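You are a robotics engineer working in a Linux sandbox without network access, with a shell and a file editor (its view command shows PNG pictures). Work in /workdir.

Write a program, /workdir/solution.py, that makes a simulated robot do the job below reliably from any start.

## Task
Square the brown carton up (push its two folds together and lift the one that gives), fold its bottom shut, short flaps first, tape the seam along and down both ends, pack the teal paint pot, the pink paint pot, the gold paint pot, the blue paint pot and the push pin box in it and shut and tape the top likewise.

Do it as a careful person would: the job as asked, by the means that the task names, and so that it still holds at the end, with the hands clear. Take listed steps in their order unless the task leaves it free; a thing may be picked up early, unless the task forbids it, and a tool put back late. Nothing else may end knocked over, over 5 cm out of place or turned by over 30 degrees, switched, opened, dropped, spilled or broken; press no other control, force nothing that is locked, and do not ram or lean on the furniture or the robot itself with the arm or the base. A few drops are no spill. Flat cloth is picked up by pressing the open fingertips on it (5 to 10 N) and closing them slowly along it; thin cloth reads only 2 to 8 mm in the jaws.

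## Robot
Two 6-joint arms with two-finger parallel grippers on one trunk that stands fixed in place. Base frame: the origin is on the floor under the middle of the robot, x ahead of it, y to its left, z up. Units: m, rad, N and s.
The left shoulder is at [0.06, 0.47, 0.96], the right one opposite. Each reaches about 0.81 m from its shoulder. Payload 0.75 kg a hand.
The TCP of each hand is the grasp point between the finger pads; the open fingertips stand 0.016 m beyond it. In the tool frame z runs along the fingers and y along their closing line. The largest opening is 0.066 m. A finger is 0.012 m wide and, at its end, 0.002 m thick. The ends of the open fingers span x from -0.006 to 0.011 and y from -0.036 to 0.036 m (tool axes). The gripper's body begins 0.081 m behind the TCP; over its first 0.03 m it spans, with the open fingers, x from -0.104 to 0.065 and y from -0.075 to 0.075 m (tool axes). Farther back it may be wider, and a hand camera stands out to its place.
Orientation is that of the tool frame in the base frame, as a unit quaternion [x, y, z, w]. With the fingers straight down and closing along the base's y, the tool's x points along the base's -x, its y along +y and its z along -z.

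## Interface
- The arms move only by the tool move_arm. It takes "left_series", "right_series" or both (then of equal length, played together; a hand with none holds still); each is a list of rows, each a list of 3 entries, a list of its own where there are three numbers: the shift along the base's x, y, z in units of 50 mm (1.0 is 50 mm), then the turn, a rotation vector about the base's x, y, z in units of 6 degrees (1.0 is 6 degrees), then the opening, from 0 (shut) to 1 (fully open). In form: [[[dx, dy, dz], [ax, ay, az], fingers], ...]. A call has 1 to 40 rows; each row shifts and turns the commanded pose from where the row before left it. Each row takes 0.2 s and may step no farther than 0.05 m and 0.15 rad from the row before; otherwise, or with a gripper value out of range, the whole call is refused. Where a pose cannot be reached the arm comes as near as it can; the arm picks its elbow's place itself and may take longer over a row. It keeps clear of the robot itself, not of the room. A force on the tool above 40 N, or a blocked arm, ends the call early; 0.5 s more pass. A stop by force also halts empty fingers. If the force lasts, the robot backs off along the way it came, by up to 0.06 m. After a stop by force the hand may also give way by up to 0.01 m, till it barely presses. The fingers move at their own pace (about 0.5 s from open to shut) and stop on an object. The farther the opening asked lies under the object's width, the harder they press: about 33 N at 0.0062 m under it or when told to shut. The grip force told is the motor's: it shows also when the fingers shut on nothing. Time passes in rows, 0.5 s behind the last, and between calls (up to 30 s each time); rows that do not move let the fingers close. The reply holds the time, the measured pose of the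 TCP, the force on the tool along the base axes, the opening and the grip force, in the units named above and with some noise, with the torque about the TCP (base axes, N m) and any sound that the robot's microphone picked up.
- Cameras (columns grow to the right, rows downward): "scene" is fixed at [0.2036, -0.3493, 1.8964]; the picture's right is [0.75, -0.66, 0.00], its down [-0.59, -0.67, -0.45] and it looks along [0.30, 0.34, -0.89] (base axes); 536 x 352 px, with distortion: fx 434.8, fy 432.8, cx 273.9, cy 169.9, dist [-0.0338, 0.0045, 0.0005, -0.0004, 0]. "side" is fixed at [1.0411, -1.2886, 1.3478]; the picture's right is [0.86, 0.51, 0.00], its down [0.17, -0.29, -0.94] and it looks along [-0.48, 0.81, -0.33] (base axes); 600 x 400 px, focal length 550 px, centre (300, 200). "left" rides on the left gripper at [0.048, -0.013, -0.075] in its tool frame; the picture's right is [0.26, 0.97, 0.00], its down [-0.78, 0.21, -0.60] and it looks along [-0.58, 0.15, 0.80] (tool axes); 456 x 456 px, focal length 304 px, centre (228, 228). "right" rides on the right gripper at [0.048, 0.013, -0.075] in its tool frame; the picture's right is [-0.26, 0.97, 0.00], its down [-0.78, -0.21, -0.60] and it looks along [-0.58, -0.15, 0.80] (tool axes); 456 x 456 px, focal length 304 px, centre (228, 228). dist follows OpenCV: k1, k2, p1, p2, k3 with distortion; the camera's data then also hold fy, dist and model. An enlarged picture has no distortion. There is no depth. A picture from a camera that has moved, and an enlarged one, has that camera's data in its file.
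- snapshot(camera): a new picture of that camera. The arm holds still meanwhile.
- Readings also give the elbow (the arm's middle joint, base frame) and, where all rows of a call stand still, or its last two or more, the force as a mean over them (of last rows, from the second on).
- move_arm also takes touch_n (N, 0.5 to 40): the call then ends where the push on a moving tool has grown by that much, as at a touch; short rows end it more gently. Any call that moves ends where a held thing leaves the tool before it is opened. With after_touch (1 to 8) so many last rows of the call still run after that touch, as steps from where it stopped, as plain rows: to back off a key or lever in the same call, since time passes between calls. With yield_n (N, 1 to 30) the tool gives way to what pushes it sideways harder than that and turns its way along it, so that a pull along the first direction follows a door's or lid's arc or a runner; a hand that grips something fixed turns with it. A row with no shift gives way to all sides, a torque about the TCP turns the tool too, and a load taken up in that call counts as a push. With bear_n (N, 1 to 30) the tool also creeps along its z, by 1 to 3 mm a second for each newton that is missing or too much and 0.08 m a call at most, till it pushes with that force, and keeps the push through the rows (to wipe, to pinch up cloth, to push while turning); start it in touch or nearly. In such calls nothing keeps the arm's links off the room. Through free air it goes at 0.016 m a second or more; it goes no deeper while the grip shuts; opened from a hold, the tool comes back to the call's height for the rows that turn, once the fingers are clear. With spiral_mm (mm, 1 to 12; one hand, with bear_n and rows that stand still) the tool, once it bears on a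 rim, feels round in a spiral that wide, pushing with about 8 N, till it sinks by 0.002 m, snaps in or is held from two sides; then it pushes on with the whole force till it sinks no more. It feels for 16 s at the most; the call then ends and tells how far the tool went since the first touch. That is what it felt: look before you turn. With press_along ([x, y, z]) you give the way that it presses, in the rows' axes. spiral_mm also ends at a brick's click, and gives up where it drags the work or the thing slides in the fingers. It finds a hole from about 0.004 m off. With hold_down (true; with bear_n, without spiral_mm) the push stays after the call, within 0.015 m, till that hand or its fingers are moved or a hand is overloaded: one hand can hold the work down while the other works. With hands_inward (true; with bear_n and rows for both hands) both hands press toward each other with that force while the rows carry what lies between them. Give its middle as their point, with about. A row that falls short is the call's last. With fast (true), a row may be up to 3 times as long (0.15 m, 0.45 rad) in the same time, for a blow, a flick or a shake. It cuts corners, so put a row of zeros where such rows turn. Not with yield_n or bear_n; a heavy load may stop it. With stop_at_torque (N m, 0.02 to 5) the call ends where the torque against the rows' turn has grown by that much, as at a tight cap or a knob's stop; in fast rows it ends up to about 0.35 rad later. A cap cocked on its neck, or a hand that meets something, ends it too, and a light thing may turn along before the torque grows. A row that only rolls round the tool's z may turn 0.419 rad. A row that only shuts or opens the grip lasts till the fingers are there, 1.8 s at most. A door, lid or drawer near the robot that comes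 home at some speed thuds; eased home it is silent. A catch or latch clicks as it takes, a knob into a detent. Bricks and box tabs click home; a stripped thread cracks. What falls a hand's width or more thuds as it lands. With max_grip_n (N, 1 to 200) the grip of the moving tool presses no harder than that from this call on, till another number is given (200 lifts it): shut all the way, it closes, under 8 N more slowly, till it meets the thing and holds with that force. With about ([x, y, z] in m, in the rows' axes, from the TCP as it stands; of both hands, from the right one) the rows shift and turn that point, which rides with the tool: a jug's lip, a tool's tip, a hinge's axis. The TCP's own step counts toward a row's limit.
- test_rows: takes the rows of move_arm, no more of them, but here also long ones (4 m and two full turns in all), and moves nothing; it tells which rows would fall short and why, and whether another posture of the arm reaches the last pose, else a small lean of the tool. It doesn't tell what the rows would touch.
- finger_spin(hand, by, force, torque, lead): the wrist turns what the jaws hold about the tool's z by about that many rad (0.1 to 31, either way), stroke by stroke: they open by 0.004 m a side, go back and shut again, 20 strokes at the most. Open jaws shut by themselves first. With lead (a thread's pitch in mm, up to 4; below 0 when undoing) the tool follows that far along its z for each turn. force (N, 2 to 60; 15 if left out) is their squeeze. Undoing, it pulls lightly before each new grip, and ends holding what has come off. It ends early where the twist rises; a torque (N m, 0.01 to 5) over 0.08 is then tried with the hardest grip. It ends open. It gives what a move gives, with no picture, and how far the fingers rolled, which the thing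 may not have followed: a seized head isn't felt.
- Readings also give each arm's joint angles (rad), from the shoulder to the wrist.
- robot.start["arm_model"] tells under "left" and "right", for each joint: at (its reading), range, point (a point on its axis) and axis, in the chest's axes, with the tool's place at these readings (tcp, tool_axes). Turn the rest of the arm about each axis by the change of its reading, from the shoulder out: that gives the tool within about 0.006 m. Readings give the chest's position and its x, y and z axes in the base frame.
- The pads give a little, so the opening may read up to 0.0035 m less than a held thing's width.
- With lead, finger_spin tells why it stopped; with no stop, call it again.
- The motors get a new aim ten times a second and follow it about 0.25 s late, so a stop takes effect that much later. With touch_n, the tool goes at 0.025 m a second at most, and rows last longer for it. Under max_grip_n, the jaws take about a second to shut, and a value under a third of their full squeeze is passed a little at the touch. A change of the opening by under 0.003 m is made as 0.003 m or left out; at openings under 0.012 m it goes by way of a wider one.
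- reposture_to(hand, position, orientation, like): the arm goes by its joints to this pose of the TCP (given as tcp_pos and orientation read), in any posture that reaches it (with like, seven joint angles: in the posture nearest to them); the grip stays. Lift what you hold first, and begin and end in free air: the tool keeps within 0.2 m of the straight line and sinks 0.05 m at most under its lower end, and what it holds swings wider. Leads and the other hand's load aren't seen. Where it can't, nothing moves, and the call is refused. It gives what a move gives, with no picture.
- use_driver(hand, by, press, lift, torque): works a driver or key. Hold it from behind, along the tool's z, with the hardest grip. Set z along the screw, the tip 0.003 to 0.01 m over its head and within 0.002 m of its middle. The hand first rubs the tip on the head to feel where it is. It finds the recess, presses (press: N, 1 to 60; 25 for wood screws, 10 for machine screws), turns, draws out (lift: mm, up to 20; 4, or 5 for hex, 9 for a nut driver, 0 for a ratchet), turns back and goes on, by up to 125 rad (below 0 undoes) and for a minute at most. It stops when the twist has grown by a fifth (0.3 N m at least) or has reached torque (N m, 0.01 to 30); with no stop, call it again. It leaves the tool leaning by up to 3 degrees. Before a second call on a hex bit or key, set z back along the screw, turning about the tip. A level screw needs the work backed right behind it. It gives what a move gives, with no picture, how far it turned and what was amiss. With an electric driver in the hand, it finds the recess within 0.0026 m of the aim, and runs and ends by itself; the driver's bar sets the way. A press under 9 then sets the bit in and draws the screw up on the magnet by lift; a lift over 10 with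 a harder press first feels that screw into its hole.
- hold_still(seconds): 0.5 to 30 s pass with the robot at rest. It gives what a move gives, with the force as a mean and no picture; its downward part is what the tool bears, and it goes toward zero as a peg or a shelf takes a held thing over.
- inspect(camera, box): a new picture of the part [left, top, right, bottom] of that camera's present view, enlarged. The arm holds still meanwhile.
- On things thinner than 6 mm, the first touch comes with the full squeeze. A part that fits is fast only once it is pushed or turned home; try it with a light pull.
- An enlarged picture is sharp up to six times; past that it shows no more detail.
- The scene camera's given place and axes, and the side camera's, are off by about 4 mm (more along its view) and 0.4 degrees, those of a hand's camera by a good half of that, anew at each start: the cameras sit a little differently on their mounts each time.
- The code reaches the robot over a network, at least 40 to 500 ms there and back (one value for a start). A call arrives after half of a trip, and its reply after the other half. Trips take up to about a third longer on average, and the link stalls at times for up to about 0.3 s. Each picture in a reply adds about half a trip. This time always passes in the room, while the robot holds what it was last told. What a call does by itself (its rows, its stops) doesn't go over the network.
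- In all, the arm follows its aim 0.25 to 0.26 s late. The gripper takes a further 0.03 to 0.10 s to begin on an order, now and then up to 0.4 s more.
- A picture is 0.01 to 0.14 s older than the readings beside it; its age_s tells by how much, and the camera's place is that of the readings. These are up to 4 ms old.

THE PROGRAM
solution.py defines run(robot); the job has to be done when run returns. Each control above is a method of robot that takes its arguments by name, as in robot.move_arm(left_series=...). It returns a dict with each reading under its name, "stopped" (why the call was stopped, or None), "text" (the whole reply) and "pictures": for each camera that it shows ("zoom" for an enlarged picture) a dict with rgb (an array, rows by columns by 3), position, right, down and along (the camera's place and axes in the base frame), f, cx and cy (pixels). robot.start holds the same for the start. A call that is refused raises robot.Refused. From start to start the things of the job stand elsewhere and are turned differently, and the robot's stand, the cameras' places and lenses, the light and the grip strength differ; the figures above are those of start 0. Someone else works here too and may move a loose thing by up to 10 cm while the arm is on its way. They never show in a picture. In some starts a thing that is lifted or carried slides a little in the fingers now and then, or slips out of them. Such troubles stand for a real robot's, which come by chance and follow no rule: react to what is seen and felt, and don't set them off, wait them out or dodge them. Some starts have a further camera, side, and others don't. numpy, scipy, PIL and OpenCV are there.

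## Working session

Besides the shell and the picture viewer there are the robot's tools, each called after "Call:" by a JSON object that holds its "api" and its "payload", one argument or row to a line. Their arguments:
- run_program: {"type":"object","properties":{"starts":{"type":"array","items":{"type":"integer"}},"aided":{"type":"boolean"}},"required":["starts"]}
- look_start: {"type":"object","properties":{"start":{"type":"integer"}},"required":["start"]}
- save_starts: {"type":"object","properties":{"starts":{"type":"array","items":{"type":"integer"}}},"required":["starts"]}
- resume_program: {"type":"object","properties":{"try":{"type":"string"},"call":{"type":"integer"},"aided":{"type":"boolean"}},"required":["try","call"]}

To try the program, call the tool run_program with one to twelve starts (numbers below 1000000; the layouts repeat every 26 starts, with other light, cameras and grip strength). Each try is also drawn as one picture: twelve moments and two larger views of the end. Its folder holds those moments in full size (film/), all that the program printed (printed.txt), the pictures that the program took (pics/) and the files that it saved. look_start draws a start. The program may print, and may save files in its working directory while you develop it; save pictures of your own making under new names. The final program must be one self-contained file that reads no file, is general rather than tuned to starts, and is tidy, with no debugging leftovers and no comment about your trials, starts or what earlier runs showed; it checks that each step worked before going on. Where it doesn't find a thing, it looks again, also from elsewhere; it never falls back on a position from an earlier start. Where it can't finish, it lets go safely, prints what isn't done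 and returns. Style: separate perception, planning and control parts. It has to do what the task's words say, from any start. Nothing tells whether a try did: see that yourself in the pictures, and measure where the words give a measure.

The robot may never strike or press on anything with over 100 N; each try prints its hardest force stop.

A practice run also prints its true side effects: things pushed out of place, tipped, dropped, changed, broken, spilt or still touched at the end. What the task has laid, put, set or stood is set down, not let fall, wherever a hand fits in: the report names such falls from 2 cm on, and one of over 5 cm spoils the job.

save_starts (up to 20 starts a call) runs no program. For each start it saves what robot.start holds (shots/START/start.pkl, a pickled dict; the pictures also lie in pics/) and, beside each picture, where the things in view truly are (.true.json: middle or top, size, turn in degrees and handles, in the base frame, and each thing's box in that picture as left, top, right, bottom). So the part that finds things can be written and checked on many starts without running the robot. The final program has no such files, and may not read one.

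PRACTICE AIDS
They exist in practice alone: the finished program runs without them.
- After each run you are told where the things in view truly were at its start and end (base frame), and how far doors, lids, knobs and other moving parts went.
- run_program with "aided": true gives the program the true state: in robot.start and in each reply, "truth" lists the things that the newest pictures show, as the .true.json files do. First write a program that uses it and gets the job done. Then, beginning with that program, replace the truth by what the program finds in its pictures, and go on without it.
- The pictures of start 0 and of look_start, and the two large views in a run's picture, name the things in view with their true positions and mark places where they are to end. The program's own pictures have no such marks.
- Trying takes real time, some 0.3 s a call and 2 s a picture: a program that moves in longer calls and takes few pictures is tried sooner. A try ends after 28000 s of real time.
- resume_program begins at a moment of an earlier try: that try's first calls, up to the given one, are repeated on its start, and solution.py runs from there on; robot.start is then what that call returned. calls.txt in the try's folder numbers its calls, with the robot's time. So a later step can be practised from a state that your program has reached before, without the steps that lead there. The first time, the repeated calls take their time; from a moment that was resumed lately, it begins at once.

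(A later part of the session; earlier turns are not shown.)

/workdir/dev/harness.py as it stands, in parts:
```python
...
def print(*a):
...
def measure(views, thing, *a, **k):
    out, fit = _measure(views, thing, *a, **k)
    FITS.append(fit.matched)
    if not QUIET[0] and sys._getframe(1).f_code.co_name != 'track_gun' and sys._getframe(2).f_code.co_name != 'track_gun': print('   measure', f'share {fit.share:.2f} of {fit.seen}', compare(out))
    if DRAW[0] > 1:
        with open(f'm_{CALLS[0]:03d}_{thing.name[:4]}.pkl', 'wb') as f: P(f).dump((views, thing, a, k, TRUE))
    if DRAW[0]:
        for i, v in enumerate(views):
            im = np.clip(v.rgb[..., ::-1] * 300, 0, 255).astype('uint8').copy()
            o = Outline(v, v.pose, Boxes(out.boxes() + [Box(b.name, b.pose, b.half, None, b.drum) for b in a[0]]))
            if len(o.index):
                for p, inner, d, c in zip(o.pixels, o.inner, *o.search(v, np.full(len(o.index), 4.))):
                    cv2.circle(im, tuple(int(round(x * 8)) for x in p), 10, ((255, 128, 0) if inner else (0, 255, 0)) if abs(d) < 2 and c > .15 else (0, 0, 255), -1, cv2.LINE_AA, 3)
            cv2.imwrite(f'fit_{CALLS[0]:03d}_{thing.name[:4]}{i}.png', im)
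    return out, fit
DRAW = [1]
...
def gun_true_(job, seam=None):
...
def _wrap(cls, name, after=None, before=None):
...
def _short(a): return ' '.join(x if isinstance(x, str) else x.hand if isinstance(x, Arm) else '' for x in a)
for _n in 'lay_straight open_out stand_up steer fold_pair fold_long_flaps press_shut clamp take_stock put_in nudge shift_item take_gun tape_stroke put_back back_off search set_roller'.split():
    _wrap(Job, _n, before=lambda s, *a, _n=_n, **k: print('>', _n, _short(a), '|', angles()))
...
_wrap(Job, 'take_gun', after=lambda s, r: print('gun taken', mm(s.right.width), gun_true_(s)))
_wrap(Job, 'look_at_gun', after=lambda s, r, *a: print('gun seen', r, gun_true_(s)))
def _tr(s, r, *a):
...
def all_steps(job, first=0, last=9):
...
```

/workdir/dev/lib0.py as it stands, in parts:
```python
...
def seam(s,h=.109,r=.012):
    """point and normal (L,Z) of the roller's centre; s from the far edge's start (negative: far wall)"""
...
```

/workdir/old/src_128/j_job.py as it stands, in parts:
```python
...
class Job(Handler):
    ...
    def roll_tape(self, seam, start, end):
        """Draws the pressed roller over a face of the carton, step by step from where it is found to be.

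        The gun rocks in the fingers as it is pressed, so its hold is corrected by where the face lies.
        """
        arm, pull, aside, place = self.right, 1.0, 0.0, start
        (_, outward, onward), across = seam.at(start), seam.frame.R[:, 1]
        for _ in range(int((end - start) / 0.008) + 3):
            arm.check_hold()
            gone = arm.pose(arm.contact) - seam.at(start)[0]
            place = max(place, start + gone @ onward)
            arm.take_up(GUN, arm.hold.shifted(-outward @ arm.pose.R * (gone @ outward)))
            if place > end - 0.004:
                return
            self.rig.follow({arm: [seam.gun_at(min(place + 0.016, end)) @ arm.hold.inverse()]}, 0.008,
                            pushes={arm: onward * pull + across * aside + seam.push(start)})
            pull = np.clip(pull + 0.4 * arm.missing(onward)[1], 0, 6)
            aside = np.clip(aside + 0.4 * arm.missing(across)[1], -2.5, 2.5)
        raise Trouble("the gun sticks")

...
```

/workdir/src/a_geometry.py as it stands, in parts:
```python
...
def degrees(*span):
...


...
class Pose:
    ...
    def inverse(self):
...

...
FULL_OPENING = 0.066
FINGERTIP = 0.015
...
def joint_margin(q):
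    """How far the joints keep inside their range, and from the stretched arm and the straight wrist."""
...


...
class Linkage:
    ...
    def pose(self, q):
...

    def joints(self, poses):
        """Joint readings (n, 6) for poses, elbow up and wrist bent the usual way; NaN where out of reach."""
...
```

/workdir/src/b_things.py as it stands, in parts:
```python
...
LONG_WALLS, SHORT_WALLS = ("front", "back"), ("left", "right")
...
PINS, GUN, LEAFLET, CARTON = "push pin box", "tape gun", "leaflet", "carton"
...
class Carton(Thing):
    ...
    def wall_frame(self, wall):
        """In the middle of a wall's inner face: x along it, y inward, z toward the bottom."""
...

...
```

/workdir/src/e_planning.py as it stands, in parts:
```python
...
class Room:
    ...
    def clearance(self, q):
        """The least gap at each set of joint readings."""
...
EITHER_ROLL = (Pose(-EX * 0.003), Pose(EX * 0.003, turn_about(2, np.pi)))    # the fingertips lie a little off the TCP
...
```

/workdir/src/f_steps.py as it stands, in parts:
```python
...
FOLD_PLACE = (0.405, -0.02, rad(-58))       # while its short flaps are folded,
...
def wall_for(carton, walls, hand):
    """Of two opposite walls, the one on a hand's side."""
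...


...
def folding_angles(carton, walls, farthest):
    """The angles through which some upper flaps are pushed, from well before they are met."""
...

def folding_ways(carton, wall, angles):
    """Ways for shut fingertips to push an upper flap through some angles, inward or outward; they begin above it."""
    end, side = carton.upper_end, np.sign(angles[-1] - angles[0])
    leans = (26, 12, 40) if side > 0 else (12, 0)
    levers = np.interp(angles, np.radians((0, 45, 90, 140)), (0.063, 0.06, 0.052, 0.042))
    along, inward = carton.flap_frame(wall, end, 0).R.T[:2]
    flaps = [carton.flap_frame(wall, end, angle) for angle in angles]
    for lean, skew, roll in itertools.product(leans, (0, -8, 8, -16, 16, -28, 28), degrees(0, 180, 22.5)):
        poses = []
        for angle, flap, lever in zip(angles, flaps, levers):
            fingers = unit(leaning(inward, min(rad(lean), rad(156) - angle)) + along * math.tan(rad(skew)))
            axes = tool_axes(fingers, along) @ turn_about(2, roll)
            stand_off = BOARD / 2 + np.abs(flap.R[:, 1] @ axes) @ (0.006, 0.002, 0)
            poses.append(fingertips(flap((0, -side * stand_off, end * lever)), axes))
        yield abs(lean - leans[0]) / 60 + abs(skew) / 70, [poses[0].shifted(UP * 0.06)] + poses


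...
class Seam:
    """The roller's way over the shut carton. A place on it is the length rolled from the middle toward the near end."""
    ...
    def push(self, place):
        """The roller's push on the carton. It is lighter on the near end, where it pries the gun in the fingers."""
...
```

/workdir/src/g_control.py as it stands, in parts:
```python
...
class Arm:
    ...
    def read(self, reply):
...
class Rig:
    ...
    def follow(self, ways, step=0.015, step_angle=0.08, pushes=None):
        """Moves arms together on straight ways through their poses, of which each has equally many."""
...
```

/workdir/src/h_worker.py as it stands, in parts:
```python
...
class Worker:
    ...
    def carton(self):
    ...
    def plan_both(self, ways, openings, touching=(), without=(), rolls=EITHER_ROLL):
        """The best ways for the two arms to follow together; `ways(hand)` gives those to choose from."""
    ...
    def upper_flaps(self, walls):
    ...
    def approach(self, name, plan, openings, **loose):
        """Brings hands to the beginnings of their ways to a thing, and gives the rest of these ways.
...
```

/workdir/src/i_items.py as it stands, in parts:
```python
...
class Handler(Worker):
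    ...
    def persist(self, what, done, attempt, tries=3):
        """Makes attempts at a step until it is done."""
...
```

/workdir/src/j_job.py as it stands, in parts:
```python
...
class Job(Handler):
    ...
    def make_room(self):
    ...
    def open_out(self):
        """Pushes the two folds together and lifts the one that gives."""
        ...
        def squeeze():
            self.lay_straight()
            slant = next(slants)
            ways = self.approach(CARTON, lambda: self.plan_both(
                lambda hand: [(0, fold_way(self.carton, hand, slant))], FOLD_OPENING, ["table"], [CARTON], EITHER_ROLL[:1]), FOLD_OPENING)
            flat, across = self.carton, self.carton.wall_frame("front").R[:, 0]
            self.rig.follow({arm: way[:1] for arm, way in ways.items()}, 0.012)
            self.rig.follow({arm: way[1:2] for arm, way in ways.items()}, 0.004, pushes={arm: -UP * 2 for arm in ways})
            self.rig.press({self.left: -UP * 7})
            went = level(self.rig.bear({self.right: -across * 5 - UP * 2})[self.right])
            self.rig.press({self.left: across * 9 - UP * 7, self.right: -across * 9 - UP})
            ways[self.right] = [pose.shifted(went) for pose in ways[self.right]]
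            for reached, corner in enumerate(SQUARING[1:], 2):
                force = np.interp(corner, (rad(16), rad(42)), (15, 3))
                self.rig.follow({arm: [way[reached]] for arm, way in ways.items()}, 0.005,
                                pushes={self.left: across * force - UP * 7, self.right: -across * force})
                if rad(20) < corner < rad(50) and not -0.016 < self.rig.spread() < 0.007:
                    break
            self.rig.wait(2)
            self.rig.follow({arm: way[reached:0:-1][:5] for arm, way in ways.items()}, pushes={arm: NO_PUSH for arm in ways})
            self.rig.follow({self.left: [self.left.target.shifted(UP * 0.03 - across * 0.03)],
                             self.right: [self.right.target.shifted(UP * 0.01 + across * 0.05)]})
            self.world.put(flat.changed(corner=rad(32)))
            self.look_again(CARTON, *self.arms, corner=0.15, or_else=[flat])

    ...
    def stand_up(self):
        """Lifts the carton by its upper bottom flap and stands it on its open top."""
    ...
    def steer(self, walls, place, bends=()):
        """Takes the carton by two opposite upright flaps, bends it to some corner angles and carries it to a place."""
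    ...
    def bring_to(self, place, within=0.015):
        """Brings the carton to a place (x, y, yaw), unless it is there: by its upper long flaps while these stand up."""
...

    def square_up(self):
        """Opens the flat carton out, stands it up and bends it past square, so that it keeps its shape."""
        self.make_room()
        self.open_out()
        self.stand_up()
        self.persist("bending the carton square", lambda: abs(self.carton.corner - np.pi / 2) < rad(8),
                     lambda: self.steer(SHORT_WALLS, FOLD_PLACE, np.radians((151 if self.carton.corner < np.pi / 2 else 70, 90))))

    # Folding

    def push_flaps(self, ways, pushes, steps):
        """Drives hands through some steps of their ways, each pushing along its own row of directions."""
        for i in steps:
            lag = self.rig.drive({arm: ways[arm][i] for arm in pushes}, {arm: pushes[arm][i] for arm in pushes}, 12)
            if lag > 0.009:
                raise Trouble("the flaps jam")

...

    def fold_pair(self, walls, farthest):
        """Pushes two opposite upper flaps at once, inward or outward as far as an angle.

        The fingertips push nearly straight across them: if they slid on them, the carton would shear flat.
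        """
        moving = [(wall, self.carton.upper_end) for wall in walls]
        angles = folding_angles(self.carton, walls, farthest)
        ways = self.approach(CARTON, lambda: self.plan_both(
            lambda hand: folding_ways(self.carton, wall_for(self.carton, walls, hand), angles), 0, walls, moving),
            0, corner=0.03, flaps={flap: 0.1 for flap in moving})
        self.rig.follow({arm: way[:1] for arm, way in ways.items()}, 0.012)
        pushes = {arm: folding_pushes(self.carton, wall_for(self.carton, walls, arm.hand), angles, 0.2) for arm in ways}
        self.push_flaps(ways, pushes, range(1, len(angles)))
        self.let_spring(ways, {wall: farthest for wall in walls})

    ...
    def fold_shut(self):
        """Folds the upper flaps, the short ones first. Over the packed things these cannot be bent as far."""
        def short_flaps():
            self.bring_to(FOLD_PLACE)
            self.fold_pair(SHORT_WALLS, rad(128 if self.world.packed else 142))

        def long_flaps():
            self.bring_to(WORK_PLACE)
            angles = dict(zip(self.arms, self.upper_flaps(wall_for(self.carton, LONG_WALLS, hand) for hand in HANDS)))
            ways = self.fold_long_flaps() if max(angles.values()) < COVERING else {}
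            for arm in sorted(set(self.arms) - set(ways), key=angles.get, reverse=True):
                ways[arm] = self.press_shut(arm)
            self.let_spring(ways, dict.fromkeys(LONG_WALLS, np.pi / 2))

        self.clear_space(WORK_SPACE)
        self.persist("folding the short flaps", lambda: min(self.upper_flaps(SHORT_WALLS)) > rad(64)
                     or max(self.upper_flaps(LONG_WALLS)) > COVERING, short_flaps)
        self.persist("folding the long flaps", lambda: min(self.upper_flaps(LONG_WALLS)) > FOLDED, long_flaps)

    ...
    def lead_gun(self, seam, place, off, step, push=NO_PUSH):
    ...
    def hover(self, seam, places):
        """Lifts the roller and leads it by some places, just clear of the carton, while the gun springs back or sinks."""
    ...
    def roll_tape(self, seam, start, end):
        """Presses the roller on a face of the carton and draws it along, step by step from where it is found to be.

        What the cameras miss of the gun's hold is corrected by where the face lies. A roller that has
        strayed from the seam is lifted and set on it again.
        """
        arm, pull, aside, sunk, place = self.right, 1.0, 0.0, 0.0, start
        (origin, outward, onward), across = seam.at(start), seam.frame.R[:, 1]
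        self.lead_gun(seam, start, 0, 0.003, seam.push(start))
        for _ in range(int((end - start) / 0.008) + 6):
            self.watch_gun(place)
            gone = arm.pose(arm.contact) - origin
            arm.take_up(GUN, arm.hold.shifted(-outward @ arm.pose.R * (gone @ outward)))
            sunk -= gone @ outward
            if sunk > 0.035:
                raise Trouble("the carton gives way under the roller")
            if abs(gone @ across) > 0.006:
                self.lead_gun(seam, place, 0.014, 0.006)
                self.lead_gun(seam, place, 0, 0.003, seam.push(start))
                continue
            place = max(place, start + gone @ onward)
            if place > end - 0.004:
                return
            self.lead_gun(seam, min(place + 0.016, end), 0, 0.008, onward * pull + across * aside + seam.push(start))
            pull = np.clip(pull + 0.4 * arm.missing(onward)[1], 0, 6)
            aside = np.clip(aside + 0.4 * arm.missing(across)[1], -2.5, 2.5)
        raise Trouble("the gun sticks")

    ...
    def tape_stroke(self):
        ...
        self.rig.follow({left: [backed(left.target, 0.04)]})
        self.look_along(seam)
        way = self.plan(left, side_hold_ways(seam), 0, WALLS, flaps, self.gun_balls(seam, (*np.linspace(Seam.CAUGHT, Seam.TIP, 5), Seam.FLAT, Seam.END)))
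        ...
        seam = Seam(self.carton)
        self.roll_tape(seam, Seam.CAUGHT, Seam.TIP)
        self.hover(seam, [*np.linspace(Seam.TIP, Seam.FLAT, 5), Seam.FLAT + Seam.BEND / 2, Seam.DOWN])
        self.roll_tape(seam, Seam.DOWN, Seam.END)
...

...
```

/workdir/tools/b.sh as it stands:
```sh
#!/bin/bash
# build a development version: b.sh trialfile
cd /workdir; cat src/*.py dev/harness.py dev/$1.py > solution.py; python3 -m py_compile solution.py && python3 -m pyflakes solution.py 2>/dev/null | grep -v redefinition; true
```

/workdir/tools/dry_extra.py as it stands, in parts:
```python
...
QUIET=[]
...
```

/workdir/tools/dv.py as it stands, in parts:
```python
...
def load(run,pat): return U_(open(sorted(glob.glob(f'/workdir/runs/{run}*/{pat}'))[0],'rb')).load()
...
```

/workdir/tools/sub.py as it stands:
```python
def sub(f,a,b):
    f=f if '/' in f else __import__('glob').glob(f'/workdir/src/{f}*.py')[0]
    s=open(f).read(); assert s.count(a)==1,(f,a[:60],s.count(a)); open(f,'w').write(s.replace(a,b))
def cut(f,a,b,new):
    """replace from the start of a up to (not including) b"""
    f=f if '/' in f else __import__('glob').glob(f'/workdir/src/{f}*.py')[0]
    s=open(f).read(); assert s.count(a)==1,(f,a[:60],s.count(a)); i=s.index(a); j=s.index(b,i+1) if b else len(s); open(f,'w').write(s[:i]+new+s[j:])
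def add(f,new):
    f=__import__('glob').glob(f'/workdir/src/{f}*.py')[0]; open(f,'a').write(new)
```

```bash
cd /workdir; PYTHONPATH=tools python3 - <<'E'
from sub import *
sub('j','arm, pull, aside, sunk, place = self.right, 1.0, 0.0, 0.0, start','arm, pull, aside, place = self.right, 1.0, 0.0, start')
sub('j','''        self.lead_gun(seam, start, 0, 0.003, seam.push(start))
        for _''','''        self.lead_gun(seam, start, 0, 0.003, seam.push(start))
        pressed = arm.pose.p
        for _''')
sub('j','''            sunk -= gone @ outward
            if sunk > 0.035:
''','''            if (pressed - arm.pose.p) @ outward > 0.03:
''')
sub('j','''        self.roll_tape(seam, Seam.CAUGHT, Seam.TIP)
''','''        self.hover(seam, [Seam.CAUGHT])
        self.roll_tape(seam, Seam.CAUGHT, Seam.TIP)
''')
sub('/workdir/dev/harness.py','back_off search set_roller','back_off search')
sub('/workdir/dev/harness.py',"""_wrap(Job, 'look_at_gun', after=lambda s, r, *a: print('gun seen', r, gun_true_(s)))""","""_wrap(Job, 'look_at_gun', after=lambda s, r, *a: print('gun seen', r, gun_true_(s), 'fits', *FITS[-5:]))""")
sub('/workdir/dev/harness.py',"""if not QUIET[0] and sys._getframe(1).f_code.co_name != 'track_gun' and sys._getframe(2).f_code.co_name != 'track_gun': print""","""gunfit = 'swivelled_fits' in (sys._getframe(1).f_code.co_name, sys._getframe(2).f_code.co_name)
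    if not QUIET[0] and not gunfit: print""")
sub('/workdir/dev/harness.py',"    if DRAW[0]:\n","    if DRAW[0] and not gunfit:\n")
E
cat dev/all.py; ls runs/138_start{53,57,59,65}/cp_*; for r in 52 64; do echo == $r; grep -v -E "measure|span" runs/138_start$r/log.txt | sed -n '/checkpoint square/,$p' | cut -c1-170 | head -34; done
```

```text
RESUME=None
def trial(job):
    DRAW[0]=0
    all_steps(job)
runs/138_start53/cp_bottom_245.pkl
runs/138_start53/cp_square_120.pkl
runs/138_start53/cp_surveyed_33.pkl
runs/138_start57/cp_bottom_294.pkl
runs/138_start57/cp_btaped_485.pkl
runs/138_start57/cp_over_514.pkl
runs/138_start57/cp_packed_725.pkl
runs/138_start57/cp_square_164.pkl
runs/138_start57/cp_surveyed_33.pkl
runs/138_start57/cp_top_849.pkl
runs/138_start59/cp_bottom_300.pkl
runs/138_start59/cp_square_174.pkl
runs/138_start59/cp_surveyed_35.pkl
runs/138_start65/cp_bottom_294.pkl
runs/138_start65/cp_btaped_888.pkl
runs/138_start65/cp_done_1898.pkl
runs/138_start65/cp_over_917.pkl
runs/138_start65/cp_packed_1137.pkl
runs/138_start65/cp_square_160.pkl
runs/138_start65/cp_surveyed_33.pkl
runs/138_start65/cp_tidy_1898.pkl
runs/138_start65/cp_top_1285.pkl
== 52
#138 == checkpoint square | TRUE bB=-6 lT=-1 lW=89 rW=89
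#141 > fold_pair   | TRUE 
#152      drive 1.6 [0.0, 0.0] TRUE bB=-6 lT=-1 lW=89 rW=89 [0.344, -0.061, 0.864] -58.0 90
#153      drive 2.0 [0.0, 0.0] TRUE bB=-6 lT=-1 lW=89 rW=89 [0.344, -0.061, 0.864] -57.0 90
#156      drive 1.4 [1.7, 3.7] TRUE bB=-6 lB=10 lT=-1 lW=83 rB=12 rW=83 [0.341, -0.056, 0.864] -57.0 90
#160      drive 1.6 [1.1, 1.6] TRUE bB=-6 fB=-3 lB=9 lT=-1 lW=54 rB=9 rW=54 [0.355, -0.04, 0.864] -37.0 90
#161      drive 2.1 [1.1, 1.6] TRUE bB=-6 fB=-4 lB=7 lT=-1 lW=45 rB=9 rW=45 [0.357, -0.039, 0.864] -30.0 90
#163      drive 1.0 [0.3, 3.3] TRUE bB=-7 fB=-4 lB=7 lT=-1 lW=36 rB=9 rW=36 [0.349, -0.034, 0.864] -28.0 90
#164      drive 2.2 [0.3, 3.3] TRUE bB=-7 fB=-4 lB=6 lT=-1 lW=30 rB=9 rW=30 [0.347, -0.031, 0.864] -26.0 90
#165      drive 1.8 [0.3, 3.3] TRUE bB=-7 fB=-3 lB=5 lT=-1 lW=26 rB=7 rW=26 [0.342, -0.028, 0.864] -24.0 90
#166      drive 1.7 [0.3, 3.3] TRUE bB=-7 fB=-3 lB=4 lT=-1 lW=25 rB=7 rW=25 [0.339, -0.028, 0.864] -23.0 90
#167      drive 2.0 [0.3, 3.3] TRUE bB=-7 fB=-3 lB=4 lT=-1 lW=25 rB=7 rW=25 [0.339, -0.029, 0.864] -22.0 90
#171      drive 9.5 [0.0, 12.0] TRUE bB=-7 fB=-2 fT=-4 lB=4 lT=-1 lW=25 rB=7 rW=25 [0.342, -0.024, 0.865] -24.0 89
#171 LAG pictures TRUE bB=-7 fB=-2 fT=-4 lB=4 lT=-1 lW=25 rB=7 rW=25
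#175 trouble with folding the short flaps: the flaps jam
#175 > back_off  | TRUE bB=-7 fB=-2 fT=-4 lB=4 lT=-1 lW=25 rB=7 rW=25
#183 > take_stock  | TRUE 
#186 stock EST corner 52.8 bB=-7 lT=-1 lB=4 rB=7 front 348.9 -59.3 865.8 yaw -20.4 | TRUE  front ([0.352, -0.061, 0.864], -20.0, 90)
#186 > steer   | TRUE 
#186 trouble with moving the carton: the two hands have no ways to go together
#186 > back_off  | TRUE 
#193 > take_stock  | TRUE 
#196 stock EST corner 52.7 bB=-8 lT=-1 lB=4 rB=7 front 348.7 -59.1 865.8 yaw -20.5 | TRUE  front ([0.352, -0.061, 0.864], -20.0, 90)
#196 > steer   | TRUE 
#196 trouble with moving the carton: the two hands have no ways to go together
#196 > back_off  | TRUE 
#203 > take_stock  | TRUE 
#206 stock EST corner 52.6 bB=-8 lT=-1 lB=4 rB=7 front 348.7 -59.0 865.8 yaw -20.5 | TRUE  front ([0.352, -0.061, 0.864], -20.0, 90)
#206 > steer   | TRUE 
#206 trouble with moving the carton: the two hands have no ways to go together
#206 > back_off  | TRUE 
#213 > take_stock  | TRUE 
#216 stock EST corner 52.6 bB=-8 lT=-1 lB=4 rB=7 front 348.6 -58.9 865.8 yaw -20.5 | TRUE  front ([0.352, -0.061, 0.864], -20.0, 90)
#216 trouble with folding the short flaps: moving the carton did not work
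== 64
#148 == checkpoint square | TRUE bB=-7 lT=-1 lW=88 rW=88
#151 > fold_pair   | TRUE 
#160      drive 2.5 [0.0, 0.0] TRUE bB=-7 lT=-1 lW=88 rW=88 [0.34, -0.063, 0.864] -57.0 90
#163      drive 1.4 [0.0, 1.8] TRUE bB=-7 lB=2 lT=-1 lW=86 rB=3 rW=86 [0.34, -0.063, 0.864] -57.0 90
#166      drive 1.1 [3.6, 5.5] TRUE bB=-7 lB=12 lT=-1 lW=81 rB=15 rW=81 [0.338, -0.058, 0.864] -57.0 90
#169      drive 1.5 [2.5, 2.7] TRUE bB=-7 fB=-3 lB=7 lT=-1 lW=50 rB=9 rW=50 [0.355, -0.04, 0.864] -35.0 90
#171      drive 0.8 [1.4, 4.5] TRUE bB=-7 fB=-3 lB=6 lT=-1 lW=40 rB=10 rW=40 [0.353, -0.037, 0.864] -31.0 90
#172      drive 0.8 [1.4, 4.5] TRUE bB=-8 fB=-4 lB=6 lT=-1 lW=32 rB=10 rW=32 [0.348, -0.032, 0.864] -29.0 90
#173      drive 1.6 [1.4, 4.5] TRUE bB=-8 fB=-4 lB=5 lT=-1 lW=27 rB=10 rW=27 [0.344, -0.03, 0.864] -27.0 90
#174      drive 2.4 [1.4, 4.5] TRUE bB=-8 fB=-3 lB=4 lT=-1 lW=23 rB=8 rW=23 [0.34, -0.028, 0.864] -24.0 90
#175      drive 2.7 [1.4, 4.5] TRUE bB=-8 fB=-2 lB=4 lT=-1 lW=23 rB=7 rW=23 [0.338, -0.029, 0.864] -23.0 90
#176      drive 2.4 [1.4, 4.5] TRUE bB=-8 fB=-2 fT=-2 lB=4 lT=-1 lW=22 rB=7 rW=22 [0.339, -0.027, 0.864] -22.0 90
#181      drive 18.2 [0.4, 6.0] TRUE bB=-8 fB=-2 lB=4 lT=-1 lW=28 rB=7 rW=28 [0.345, -0.045, 0.864] -19.0 90
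#181 LAG pictures TRUE bB=-8 fB=-2 lB=4 lT=-1 lW=28 rB=7 rW=28
#185 trouble with folding the short flaps: the flaps jam
#185 > back_off  | TRUE bB=-8 fB=-2 lB=4 lT=-1 lW=28 rB=7 rW=28
#193 > take_stock  | TRUE 
#196 stock EST corner 55.4 bT=1 bB=27 fB=50 lT=-1 lB=88 rT=-1 rB=88 front 401.5 -57.7 866.2 yaw -10.0 | TRUE  front ([0.4, -0.06, 0.864], -9.0, 90)
#196 > clamp  | TRUE 
#196 trouble with moving the carton: the hands cannot get at the carton's walls
#196 > back_off  | TRUE 
#203 > take_stock  | TRUE 
#206 stock EST corner 55.1 bT=1 bB=-3 fB=49 lT=-1 lB=88 rT=-1 rB=88 front 402.6 -55.6 866.2 yaw -10.3 | TRUE  front ([0.4, -0.06, 0.864], -9.0, 90)
#206 > clamp  | TRUE 
#206 trouble with moving the carton: the hands cannot get at the carton's walls
#206 > back_off  | TRUE 
#213 > take_stock  | TRUE 
#216 stock EST corner 55.1 bT=1 bB=-4 fB=-3 lT=-1 lB=47 rT=-1 rB=3 front 402.5 -55.5 866.2 yaw -10.4 | TRUE  front ([0.4, -0.06, 0.864], -9.0, 90)
#216 > steer   | TRUE 
#234 > fold_long_flaps  | TRUE bB=-7 bT=1 lB=3 lW=52 rB=6 rW=52
#234 trouble with folding the long flaps: the two hands have no ways to go together
#234 > back_off  | TRUE bB=-7 bT=1 lB=3 lW=52 rB=6 rW=52
#241 > take_stock  | TRUE 
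#244 stock EST corner 51.5 bT=2 bB=-8 lT=-2 lB=3 rB=5 front 348.3 -75.4 866.2 yaw -32.4 | TRUE  front ([0.347, -0.077, 0.864], -32.0, 90)
```

```bash
cd /workdir; cat tools/shear.py; python3 tools/shear.py 138_start52 138_start53 138_start54 138_start55 138_start56 138_start57 138_start58 138_start59 138_start60 138_start62 138_start64 138_start65 | cut -c1-200
```

```text
import sys,glob,re
for pat in sys.argv[1:]:
  for d in sorted(glob.glob(f'/workdir/runs/{pat}*')):
    L=open(d+'/log.txt').read().split('\n'); on=False; out=[]
    nsq=sum('> lay_straight' in l for l in L)
    for l in L:
        if '> fold_pair' in l: on=True; seq=[]; first=None; continue
        if on and 'drive' in l:
            v=dict(re.findall(r'(\w\w)=(-?\d+)',l)); 
            if first is None: first=' '.join(f'{k}={x}' for k,x in v.items() if k[0] in 'bf')
            seq.append(v.get('lW','?'))
        if on and (' > ' in l or 'done' in l or 'trouble' in l):
            on=False
            if seq and len(seq)>8 or 'trouble' in l: out.append(f'[{first}] '+' '.join(seq))
    print(d.split('/')[-1],nsq,' || '.join(out))
138_start52 1 [bB=-6] 89 89 83 54 45 36 30 26 25 25 25
138_start53 1 [bB=-7] 90 89 87 86 86 86 86 87 87 88 88 88 88 87
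138_start54 1 [bB=-5] 89 89 87 86 86 86 86 87 87 88 88 88 88 88 || [bT=-10 fT=-8] 88 88 88 88 88 88 88 88 88 88 88 88 88
138_start55 1 [bB=-9] 89 88 88 87 87 87 87 88 88 88 88 88 88 88 || [bT=-11 fT=-9] 90 90 90 90 90 90 90 90 90 90 90 90 90
138_start56 2 [bB=-6] 88 87 86 86 86 86 86 87 88 88 88 88 88 88
138_start57 2 [bB=-3] 89 88 80 80 81 82 84 86 87 87 87 87 87 87 || [bT=-9 fT=-11] 90 90 90 90 90 90 90 90 90 90 90 90 90
138_start58 1 [bB=-6] 89 88 86 85 85 85 86 86 87 87 88 88 88 88 || [bT=-10 fT=-8] 89 89 89 89 89 89 89 89 89 89 89 89 89
138_start59 2 [bB=-8] 88 88 86 85 85 85 86 87 87 88 87 87 87 87
138_start60 1 [bB=-8] 91 91 88 88 88 88 88 88 88 88 88 88 88 89 || [bT=-10 fT=-9] 87 87 87 87 87 87 87 87 87 87 87 87 87
138_start62 1 [bB=-5] 88 87 85 85 85 85 85 87 87 87 87 87 87 86 || [bT=-10 fT=-8] 88 88 88 88 88 88 88 88 88 88 88 88 88
138_start64 1 [bB=-7] 88 86 81 50 40 32 27 23 23 22 28
138_start65 1 [bB=-5] 89 88 85 84 84 85 85 87 88 88 87 88 88 88 || [bT=-11 fT=-9] 88 88 88 88 88 88 88 88 88 88 88 88 88
```

```bash
cd /workdir; cat > /tmp/a.py <<'E'
exec(open('/workdir/tools/dv.py').read())
for run in ('138_start52','138_start64','138_start60'):
    job,T=load(run,'cp_square_*'); c=job.carton
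    angles=folding_angles(c,SHORT_WALLS,rad(142)); moving=[(w,c.upper_end) for w in SHORT_WALLS]
    ways=job.plan_both(lambda hand: folding_ways(c,wall_for(c,SHORT_WALLS,hand),angles),0,SHORT_WALLS,moving)
    print(run,np.degrees(c.corner).round(1),np.degrees(angles).round())
    for arm,w in ways.items():
        wall=wall_for(c,SHORT_WALLS,arm.hand); F=c.wall_frame(wall)
        print(arm.hand,wall,'axes in wall frame x',(F.R.T@w[2].R[:,0]).round(2),'y',(F.R.T@w[2].R[:,1]).round(2),'z',(F.R.T@w[2].R[:,2]).round(2),'tip',(F.inverse()(w[2]((0.002,0,FINGERTIP)))*1e3).round(), 'margin',joint_margin(arm.linkage.joints(w)).min().round(2))
        for op in (0.03,0.066):
          room=job.room(arm,op,SHORT_WALLS,moving)
          for (cost,p),(lean,skew,roll) in zip(folding_ways(c,wall,angles),itertools.product((26,12,40),(0,-8,8,-16,16,-28,28),degrees(0,180,22.5))):
            if roll==0 and skew==0:
                for r in EITHER_ROLL:
                    q=arm.linkage.joints([x@r for x in p])
                    if joint_margin(q)[:4].min()>0: print('   op',op,'lean',lean,'margin',joint_margin(q).round(1),'clear',(room.clearance(np.nan_to_num(q))*1e3).round())
E
OMP_NUM_THREADS=1 python3 /tmp/a.py 2>&1 | cut -c1-230 | head -40
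```

```text
138_start52 89.9 [-22. -10.   2.  13.  25.  37.  49.  60.  72.  84.  95. 107. 119. 130. 142.]
left left axes in wall frame x [-0.7   0.68  0.22] y [0.7  0.59 0.4 ] z [ 0.14  0.43 -0.89] tip [  1. -20. 105.] margin 0.27
   op 0.03 lean 26 margin [ 0.  0.  0.  0.  0.  0.  0.  0.  0.  0.  0.  0.  0.  0.  0. -0.] clear [76. 61. 56. 51. 48. 45. 40. 37. 31. 21. 14. 10.  3. -1. -3. -3.]
   op 0.03 lean 26 margin [0.7 0.5 0.6 0.6 0.6 0.6 0.6 0.6 0.6 0.5 0.5 0.5 0.4 0.4 0.4 0.7] clear [76. 60. 55. 51. 48. 45. 40. 37. 30. 20. 11.  6.  5.  2. -2. -3.]
   op 0.03 lean 12 margin [0.8 0.9 0.9 0.9 0.8 0.8 0.7 0.7 0.6 0.6 0.6 0.6 0.6 0.6 0.6 0.7] clear [75. 55. 51. 49. 48. 46. 43. 40. 36. 28. 18.  9.  3. -2. -3. -3.]
   op 0.03 lean 40 margin [ 0.1  0.1  0.1  0.1  0.1  0.1  0.1  0.1  0.1  0.1  0.1  0.1  0.   0.1  0.  -0. ] clear [77. 65. 58. 53. 48. 44. 40. 36. 31. 21. 12.  6.  5.  5. -3. -3.]
   op 0.03 lean 40 margin [0.4 0.2 0.2 0.2 0.2 0.2 0.2 0.2 0.2 0.1 0.1 0.1 0.1 0.1 0.4 0.7] clear [77. 64. 58. 52. 48. 44. 40. 36. 30. 23. 17.  8.  2. -0. -2. -3.]
   op 0.066 lean 26 margin [ 0.  0.  0.  0.  0.  0.  0.  0.  0.  0.  0.  0.  0.  0.  0. -0.] clear [64. 48. 40. 35. 32. 28. 24. 20. 16. 15. 14. 10.  3. -1. -3. -3.]
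   op 0.066 lean 26 margin [0.7 0.5 0.6 0.6 0.6 0.6 0.6 0.6 0.6 0.5 0.5 0.5 0.4 0.4 0.4 0.7] clear [64. 47. 40. 34. 32. 28. 24. 20. 16. 15. 11.  6.  5.  2. -2. -3.]
   op 0.066 lean 12 margin [0.8 0.9 0.9 0.9 0.8 0.8 0.7 0.7 0.6 0.6 0.6 0.6 0.6 0.6 0.6 0.7] clear [62. 41. 36. 33. 31. 29. 27. 23. 20. 16. 15.  9.  3. -2. -3. -3.]
   op 0.066 lean 40 margin [ 0.1  0.1  0.1  0.1  0.1  0.1  0.1  0.1  0.1  0.1  0.1  0.1  0.   0.1  0.  -0. ] clear [65. 51. 44. 36. 32. 27. 22. 19. 16. 15. 12.  6.  5.  5. -3. -3.]
   op 0.066 lean 40 margin [0.4 0.2 0.2 0.2 0.2 0.2 0.2 0.2 0.2 0.1 0.1 0.1 0.1 0.1 0.4 0.7] clear [65. 50. 43. 36. 32. 27. 23. 19. 16. 15. 15.  8.  2. -0. -2. -3.]
right right axes in wall frame x [-0.7   0.68  0.22] y [0.7  0.59 0.4 ] z [ 0.14  0.43 -0.89] tip [  1. -20. 105.] margin 0.48
   op 0.03 lean 26 margin [0.2 0.5 0.5 0.4 0.5 0.5 0.5 0.5 0.5 0.5 0.5 0.5 0.5 0.5 0.4 0.4] clear [76. 61. 56. 51. 48. 45. 40. 37. 31. 21. 14. 10.  3. -1. -3. -3.]
   op 0.03 lean 26 margin [0.2 0.5 0.4 0.4 0.4 0.5 0.5 0.5 0.5 0.5 0.5 0.5 0.5 0.5 0.4 0.4] clear [76. 60. 55. 51. 48. 45. 40. 37. 30. 20. 11.  6.  5.  2. -2. -3.]
   op 0.03 lean 12 margin [0.  0.4 0.4 0.4 0.4 0.4 0.4 0.4 0.4 0.4 0.4 0.4 0.4 0.4 0.4 0.4] clear [75. 56. 52. 49. 48. 46. 43. 40. 36. 26. 16.  7.  1. -0. -2. -3.]
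   op 0.03 lean 12 margin [0.  0.4 0.4 0.4 0.3 0.4 0.4 0.4 0.4 0.4 0.4 0.4 0.4 0.4 0.4 0.4] clear [75. 55. 51. 49. 48. 46. 43. 40. 36. 28. 18.  9.  3. -2. -3. -3.]
   op 0.03 lean 40 margin [0.3 0.5 0.5 0.5 0.5 0.5 0.5 0.5 0.5 0.5 0.5 0.4 0.4 0.4 0.4 0.4] clear [77. 65. 58. 53. 48. 44. 40. 36. 31. 21. 12.  6.  5.  5. -3. -3.]
   op 0.03 lean 40 margin [0.3 0.5 0.5 0.5 0.5 0.5 0.5 0.5 0.5 0.5 0.5 0.4 0.4 0.4 0.4 0.4] clear [77. 64. 58. 52. 48. 44. 40. 36. 30. 23. 17.  8.  2. -0. -2. -3.]
   op 0.066 lean 26 margin [0.2 0.5 0.5 0.4 0.5 0.5 0.5 0.5 0.5 0.5 0.5 0.5 0.5 0.5 0.4 0.4] clear [64. 48. 40. 35. 32. 28. 24. 20. 16. 15. 14. 10.  3. -1. -3. -3.]
   op 0.066 lean 26 margin [0.2 0.5 0.4 0.4 0.4 0.5 0.5 0.5 0.5 0.5 0.5 0.5 0.5 0.5 0.4 0.4] clear [64. 47. 40. 34. 32. 28. 24. 20. 16. 15. 11.  6.  5.  2. -2. -3.]
   op 0.066 lean 12 margin [0.  0.4 0.4 0.4 0.4 0.4 0.4 0.4 0.4 0.4 0.4 0.4 0.4 0.4 0.4 0.4] clear [63. 42. 37. 33. 31. 29. 27. 23. 20. 16. 15.  7.  1. -0. -2. -3.]
   op 0.066 lean 12 margin [0.  0.4 0.4 0.4 0.3 0.4 0.4 0.4 0.4 0.4 0.4 0.4 0.4 0.4 0.4 0.4] clear [62. 41. 36. 33. 31. 29. 27. 23. 20. 16. 15.  9.  3. -2. -3. -3.]
   op 0.066 lean 40 margin [0.3 0.5 0.5 0.5 0.5 0.5 0.5 0.5 0.5 0.5 0.5 0.4 0.4 0.4 0.4 0.4] clear [65. 51. 44. 36. 32. 27. 22. 19. 16. 15. 12.  6.  5.  5. -3. -3.]
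   op 0.066 lean 40 margin [0.3 0.5 0.5 0.5 0.5 0.5 0.5 0.5 0.5 0.5 0.5 0.4 0.4 0.4 0.4 0.4] clear [65. 50. 43. 36. 32. 27. 23. 19. 16. 15. 15.  8.  2. -0. -2. -3.]
138_start64 88.5 [-24. -12.  -0.  12.  24.  35.  47.  59.  71.  83.  95. 106. 118. 130. 142.]
left left axes in wall frame x [-0.7   0.68  0.22] y [0.7  0.59 0.4 ] z [ 0.14  0.43 -0.89] tip [  1. -23. 104.] margin 0.33
   op 0.03 lean 26 margin [0.7 0.5 0.5 0.6 0.6 0.6 0.6 0.6 0.5 0.5 0.5 0.5 0.4 0.4 0.4 0.7] clear [77. 62. 56. 52. 49. 46. 42. 38. 32. 21. 12.  6.  5.  2. -1. -2.]
   op 0.03 lean 12 margin [0.9 0.9 0.9 0.9 0.8 0.8 0.7 0.7 0.7 0.6 0.6 0.6 0.6 0.6 0.6 0.7] clear [76. 56. 53. 50. 49. 47. 44. 40. 37. 29. 19. 10.  3. -1. -2. -3.]
   op 0.03 lean 40 margin [ 0.   0.1  0.   0.   0.   0.   0.   0.   0.   0.   0.   0.   0.   0.  -0.1 -0.1] clear [78. 67. 60. 54. 49. 46. 41. 37. 32. 22. 13.  7.  5.  5. -2. -2.]
   op 0.03 lean 40 margin [0.3 0.1 0.2 0.2 0.2 0.2 0.2 0.2 0.1 0.1 0.1 0.1 0.  0.1 0.4 0.7] clear [78. 66. 59. 54. 49. 45. 41. 37. 31. 23. 18.  9.  3.  0. -1. -2.]
   op 0.066 lean 26 margin [0.7 0.5 0.5 0.6 0.6 0.6 0.6 0.6 0.5 0.5 0.5 0.5 0.4 0.4 0.4 0.7] clear [64. 49. 41. 36. 33. 29. 25. 21. 17. 16. 12.  6.  5.  2. -1. -2.]
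   op 0.066 lean 12 margin [0.9 0.9 0.9 0.9 0.8 0.8 0.7 0.7 0.7 0.6 0.6 0.6 0.6 0.6 0.6 0.7] clear [63. 43. 38. 34. 32. 30. 27. 23. 20. 16. 15. 10.  3. -1. -2. -3.]
   op 0.066 lean 40 margin [ 0.   0.1  0.   0.   0.   0.   0.   0.   0.   0.   0.   0.   0.   0.  -0.1 -0.1] clear [65. 53. 45. 38. 33. 29. 24. 20. 16. 16. 13.  7.  5.  5. -2. -2.]
   op 0.066 lean 40 margin [0.3 0.1 0.2 0.2 0.2 0.2 0.2 0.2 0.1 0.1 0.1 0.1 0.  0.1 0.4 0.7] clear [65. 52. 45. 37. 33. 28. 24. 21. 17. 16. 16.  9.  3.  0. -1. -2.]
right right axes in wall frame x [-0.7   0.68  0.22] y [0.7  0.59 0.4 ] z [ 0.14  0.43 -0.89] tip [  1. -23. 104.] margin 0.47
   op 0.03 lean 26 margin [0.1 0.4 0.4 0.4 0.4 0.4 0.5 0.5 0.5 0.5 0.5 0.5 0.4 0.4 0.4 0.4] clear [77. 63. 57. 52. 49. 46. 42. 38. 32. 22. 15. 11.  4. -0. -2. -2.]
   op 0.03 lean 26 margin [0.1 0.4 0.4 0.4 0.4 0.4 0.4 0.5 0.5 0.5 0.5 0.5 0.4 0.4 0.4 0.4] clear [77. 62. 57. 52. 49. 46. 42. 38. 32. 21. 12.  6.  5.  3. -1. -1.]
   op 0.03 lean 40 margin [0.3 0.4 0.5 0.5 0.5 0.5 0.5 0.5 0.5 0.5 0.4 0.4 0.4 0.4 0.4 0.4] clear [78. 67. 60. 54. 49. 46. 41. 37. 32. 22. 13.  7.  5.  5. -2. -2.]
   op 0.03 lean 40 margin [0.2 0.5 0.5 0.5 0.5 0.5 0.5 0.5 0.5 0.5 0.5 0.4 0.4 0.4 0.4 0.4] clear [78. 66. 59. 54. 49. 46. 41. 37. 31. 23. 18.  9.  3.  0. -1. -1.]
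```

```bash
cd /workdir; PYTHONPATH=tools python3 - <<'E'
from sub import *
sub('f','''def folding_ways(carton, wall, angles):
    """Ways for shut fingertips to push an upper flap through some angles, inward or outward; they begin above it."""
''','''def folding_ways(carton, wall, angles, spread=False):
    """Ways for the fingertips to push an upper flap through some angles, inward or outward; they begin above it.

    Fingers that are spread have to meet the flap both at once.
    """
''')
sub('f','''    for lean, skew, roll in itertools.product(leans, (0, -8, 8, -16, 16, -28, 28), degrees(0, 180, 22.5)):
        poses = []
        for angle, flap''','''    turns = [(0, 0)] if spread else itertools.product((0, -8, 8, -16, 16, -28, 28), degrees(0, 180, 22.5))
    for lean, (skew, roll) in itertools.product(leans, turns):
        poses = []
        for angle, flap''')
cut('j','    def fold_pair(self','        self.rig.follow({arm: way[:1] for arm, way in ways.items()}, 0.012)\n        pushes','''    def fold_pair(self, walls, farthest, opening=0):
        """Pushes two opposite upper flaps at once, inward or outward as far as an angle."""
        moving = [(wall, self.carton.upper_end) for wall in walls]
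        angles = folding_angles(self.carton, walls, farthest)
        ways = self.approach(CARTON, lambda: self.plan_both(
            lambda hand: folding_ways(self.carton, wall_for(self.carton, walls, hand), angles, opening > 0), opening, walls, moving),
            opening, corner=0.03, flaps={flap: 0.1 for flap in moving})
''')
cut('j','    def square_up(self):','    # Folding','''    def bend_square(self):
        """Bends the standing carton past square, so that it keeps its shape, by a pair of flaps that stand up."""
        def bend():
            walls = SHORT_WALLS if max(self.upper_flaps(SHORT_WALLS)) < rad(45) else LONG_WALLS
            self.steer(walls, FOLD_PLACE, np.radians((151 if self.carton.corner < np.pi / 2 else 70, 90)))

        self.persist("bending the carton square", lambda: abs(self.carton.corner - np.pi / 2) < rad(8), bend)

    def square_up(self):
        self.make_room()
        self.open_out()
        self.stand_up()
        self.bend_square()

''')
sub('j','''        def short_flaps():
            self.bring_to(FOLD_PLACE)
''','''        def short_flaps():
            self.bend_square()
            self.bring_to(FOLD_PLACE)
            if not self.taped and min(self.upper_flaps(SHORT_WALLS)) < rad(25):
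                self.fold_pair(SHORT_WALLS, rad(75), FULL_OPENING)
''')
sub('j','''        """Folds the upper flaps, the short ones first. Over the packed things these cannot be bent as far."""
''','''        """Folds the upper flaps, the short ones first. Over the packed things these cannot be bent as far.

        While the carton can still shear, spread fingers start them off, which keeps its walls square.
        """
''')
E
cat > dev/t.py <<'E'
RESUME=[('138_start52','square'),('138_start64','square'),('138_start57','square')]
def trial(job):
    DRAW[0]=0; QUIET[0]=1
    all_steps(job,2,4)
E
tools/b.sh t; ls runs/138_start{52,64,57}/cp_square*; OMP_NUM_THREADS=1 python3 tools/dry2.py 3 _square_up fold_shut tape turn_over _pack fold_shut tape tidy_up 2>&1 | tail -12 | cut -c1-200
```

```text
runs/138_start52/cp_square_138.pkl
runs/138_start57/cp_square_164.pkl
runs/138_start64/cp_square_148.pkl
    attempt()
    ~~~~~~~^^
  File "/workdir/src/j_job.py", line 558, in attempt
    self.tape_stroke()
    ~~~~~~~~~~~~~~~~^^
  File "/workdir/src/j_job.py", line 503, in tape_stroke
    self.look_along(seam)
    ~~~~~~~~~~~~~~~^^^^^^
  File "/workdir/src/j_job.py", line 494, in look_along
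    view.wobble = 0.015
    ^^^^^^^^^^^
AttributeError: 'int' object has no attribute 'wobble' and no __dict__ for setting new attributes
```

```bash
cd /workdir; grep -n -E "hand_view|glance|look_at_gun|track_gun" tools/dry2.py | cut -c1-220
```

```text
34:Rig.hand_view=lambda s,a:None; Rig.scene_view=lambda s,*a:None
```

Call:
{"api": "resume_program", "payload": {
  "try": "138_start52",
  "call": 138,
  "aided": true
}}

```text
start 52: the program ran to its end; ended at 527 s after 128 calls; force stops 0; side effects: none; picture: runs/139_start52/film.png
truly, at the start (base frame, m): brown carton middle [0.417, 0.004, 0.742], turned -87.0 degrees; teal paint pot middle [0.517, 0.235, 0.76], turned -48.0 degrees; brown carton inside top [0.375, 0.002, 0.818], turned -87.0 degrees; pink paint pot middle [0.573, 0.396, 0.76], turned -60.0 degrees; gold paint pot middle [0.695, -0.201, 0.76], turned -109.0 degrees; blue paint pot middle [0.707, -0.292, 0.76], turned -93.0 degrees; push pin box middle [0.477, 0.344, 0.757], turned -54.0 degrees; brown carton left bottom flap middle [0.334, 0.03, 0.748], turned to 0.0 degrees (shut 90.0, open 0.0); brown carton left wall middle [0.416, 0.034, 0.748], turned to 2.0 degrees (shut 90.0, open 0.0); brown carton front bottom flap middle [0.331, 0.0, 0.742], turned to 0.0 degrees (shut 90.0, open 0.0); brown carton left top flap middle [0.498, 0.038, 0.748], turned to 0.0 degrees (shut 90.0, open 0.0); brown carton front top flap middle [0.504, 0.008, 0.742], turned to 0.0 degrees (shut 90.0, open 0.0); red tape gun middle [0.432, -0.408, 0.769], turned 11.0 degrees; brown carton back bottom flap middle [0.339, -0.15, 0.751], turned to 0.0 degrees (shut 90.0, open 0.0); brown carton back wall middle [0.425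, -0.146, 0.751], turned to 178.0 degrees (shut 90.0, open 0.0); brown carton back top flap middle [0.511, -0.141, 0.751], turned to 0.0 degrees (shut 90.0, open 0.0)
truly, at the end (base frame, m): brown carton middle [0.313, -0.084, 0.864], turned -10.0 degrees; teal paint pot middle [0.334, 0.355, 0.76], turned -47.0 degrees; brown carton inside top [0.327, -0.009, 0.906], turned -10.0 degrees; pink paint pot middle [0.573, 0.396, 0.76], turned -60.0 degrees; gold paint pot middle [0.695, -0.201, 0.76], turned -109.0 degrees; blue paint pot middle [0.707, -0.292, 0.76], turned -93.0 degrees; push pin box middle [0.46, 0.405, 0.757], turned -54.0 degrees; red tape gun middle [0.432, -0.408, 0.769], turned 11.0 degrees
truly, parts that move: brown carton left bottom flap turns from 90 (shut) to 0 (open) degrees: 0 at the start, -0.5 to 12.1 on the way, 1.1 at the end; brown carton left wall turns from 90 (shut) to 0 (open) degrees: 2 at the start, 2 to 135 on the way, 59.2 at the end; brown carton front bottom flap turns from 90 (shut) to 0 (open) degrees: 0 at the start, -8.1 to 0.2 on the way, -0.6 at the end; brown carton left top flap turns from 90 (shut) to 0 (open) degrees: 0 at the start, -1.3 to 0 on the way, -1.2 at the end; brown carton front top flap turns from 90 (shut) to 0 (open) degrees: 0 at the start, 0 to 1.3 on the way, 0.7 at the end; brown carton back bottom flap turns from 90 (shut) to 0 (open) degrees: 0 at the start, -32.3 to 1.5 on the way, -14.4 at the end; brown carton back wall turns from 90 (shut) to 0 (open) degrees: 178 at the start, 45 to 178 on the way, 120.8 at the end; brown carton back top flap turns from 90 (shut) to 0 (open) degrees: 0 at the start, -1.1 to 2.2 on the way, -0.2 at the end
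```

Call:
{"api": "resume_program", "payload": {
  "try": "138_start64",
  "call": 148,
  "aided": true
}}

```text
start 64: the program ran to its end; ended at 489 s after 135 calls; force stops 0; side effects: none; picture: runs/140_start64/film.png
truly, at the start (base frame, m): brown carton middle [0.426, 0.006, 0.742], turned -86.0 degrees; teal paint pot middle [0.507, 0.253, 0.76], turned -64.0 degrees; brown carton inside top [0.384, 0.003, 0.818], turned -86.0 degrees; pink paint pot middle [0.592, 0.363, 0.76], turned -87.0 degrees; gold paint pot middle [0.694, -0.236, 0.76], turned -105.0 degrees; blue paint pot middle [0.654, -0.324, 0.76], turned -105.0 degrees; push pin box middle [0.383, 0.262, 0.757], turned -58.0 degrees; brown carton left wall middle [0.424, 0.037, 0.748], turned to 2.0 degrees (shut 90.0, open 0.0); brown carton left bottom flap middle [0.341, 0.03, 0.748], turned to 0.0 degrees (shut 90.0, open 0.0); brown carton left top flap middle [0.506, 0.043, 0.748], turned to 0.0 degrees (shut 90.0, open 0.0); brown carton front bottom flap middle [0.34, 0.0, 0.742], turned to 0.0 degrees (shut 90.0, open 0.0); brown carton front top flap middle [0.512, 0.013, 0.742], turned to 0.0 degrees (shut 90.0, open 0.0); brown carton back wall middle [0.437, -0.143, 0.751], turned to 178.0 degrees (shut 90.0, open 0.0); brown carton back bottom flap middle [0.351, -0.15, 0.751], turned to 0.0 degrees (shut 90.0, open 0.0); brown carton back top flap middle [0.523, -0.136, 0.751], turned to 0.0 degrees (shut 90.0, open 0.0); carton leaflet middle [0.757, 0.064, 0.873], turned -83.0 degrees
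truly, at the end (base frame, m): brown carton middle [0.323, -0.056, 0.864], turned -30.0 degrees; teal paint pot middle [0.482, 0.402, 0.76], turned -64.0 degrees; brown carton inside top [0.361, 0.011, 0.906], turned -30.0 degrees; pink paint pot middle [0.592, 0.363, 0.76], turned -87.0 degrees; gold paint pot middle [0.694, -0.236, 0.76], turned -105.0 degrees; blue paint pot middle [0.654, -0.324, 0.76], turned -105.0 degrees; push pin box middle [0.337, 0.351, 0.757], turned -58.0 degrees; red tape gun middle [0.438, -0.404, 0.769], turned 6.0 degrees
truly, parts that move: brown carton left wall turns from 90 (shut) to 0 (open) degrees: 2 at the start, 2 to 134.1 on the way, 60 at the end; brown carton left bottom flap turns from 90 (shut) to 0 (open) degrees: 0 at the start, -0.1 to 13 on the way, 1.2 at the end; brown carton left top flap turns from 90 (shut) to 0 (open) degrees: 0 at the start, -1.3 to 0 on the way, -1.2 at the end; brown carton front bottom flap turns from 90 (shut) to 0 (open) degrees: 0 at the start, -9.5 to 0.5 on the way, -1.3 at the end; brown carton front top flap turns from 90 (shut) to 0 (open) degrees: 0 at the start, 0 to 1.3 on the way, 0.4 at the end; brown carton back wall turns from 90 (shut) to 0 (open) degrees: 178 at the start, 45.9 to 178 on the way, 120 at the end; brown carton back bottom flap turns from 90 (shut) to 0 (open) degrees: 0 at the start, -38.9 to 0.8 on the way, -18.9 at the end; brown carton back top flap turns from 90 (shut) to 0 (open) degrees: 0 at the start, -1.2 to 1.1 on the way, -0.1 at the end
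```

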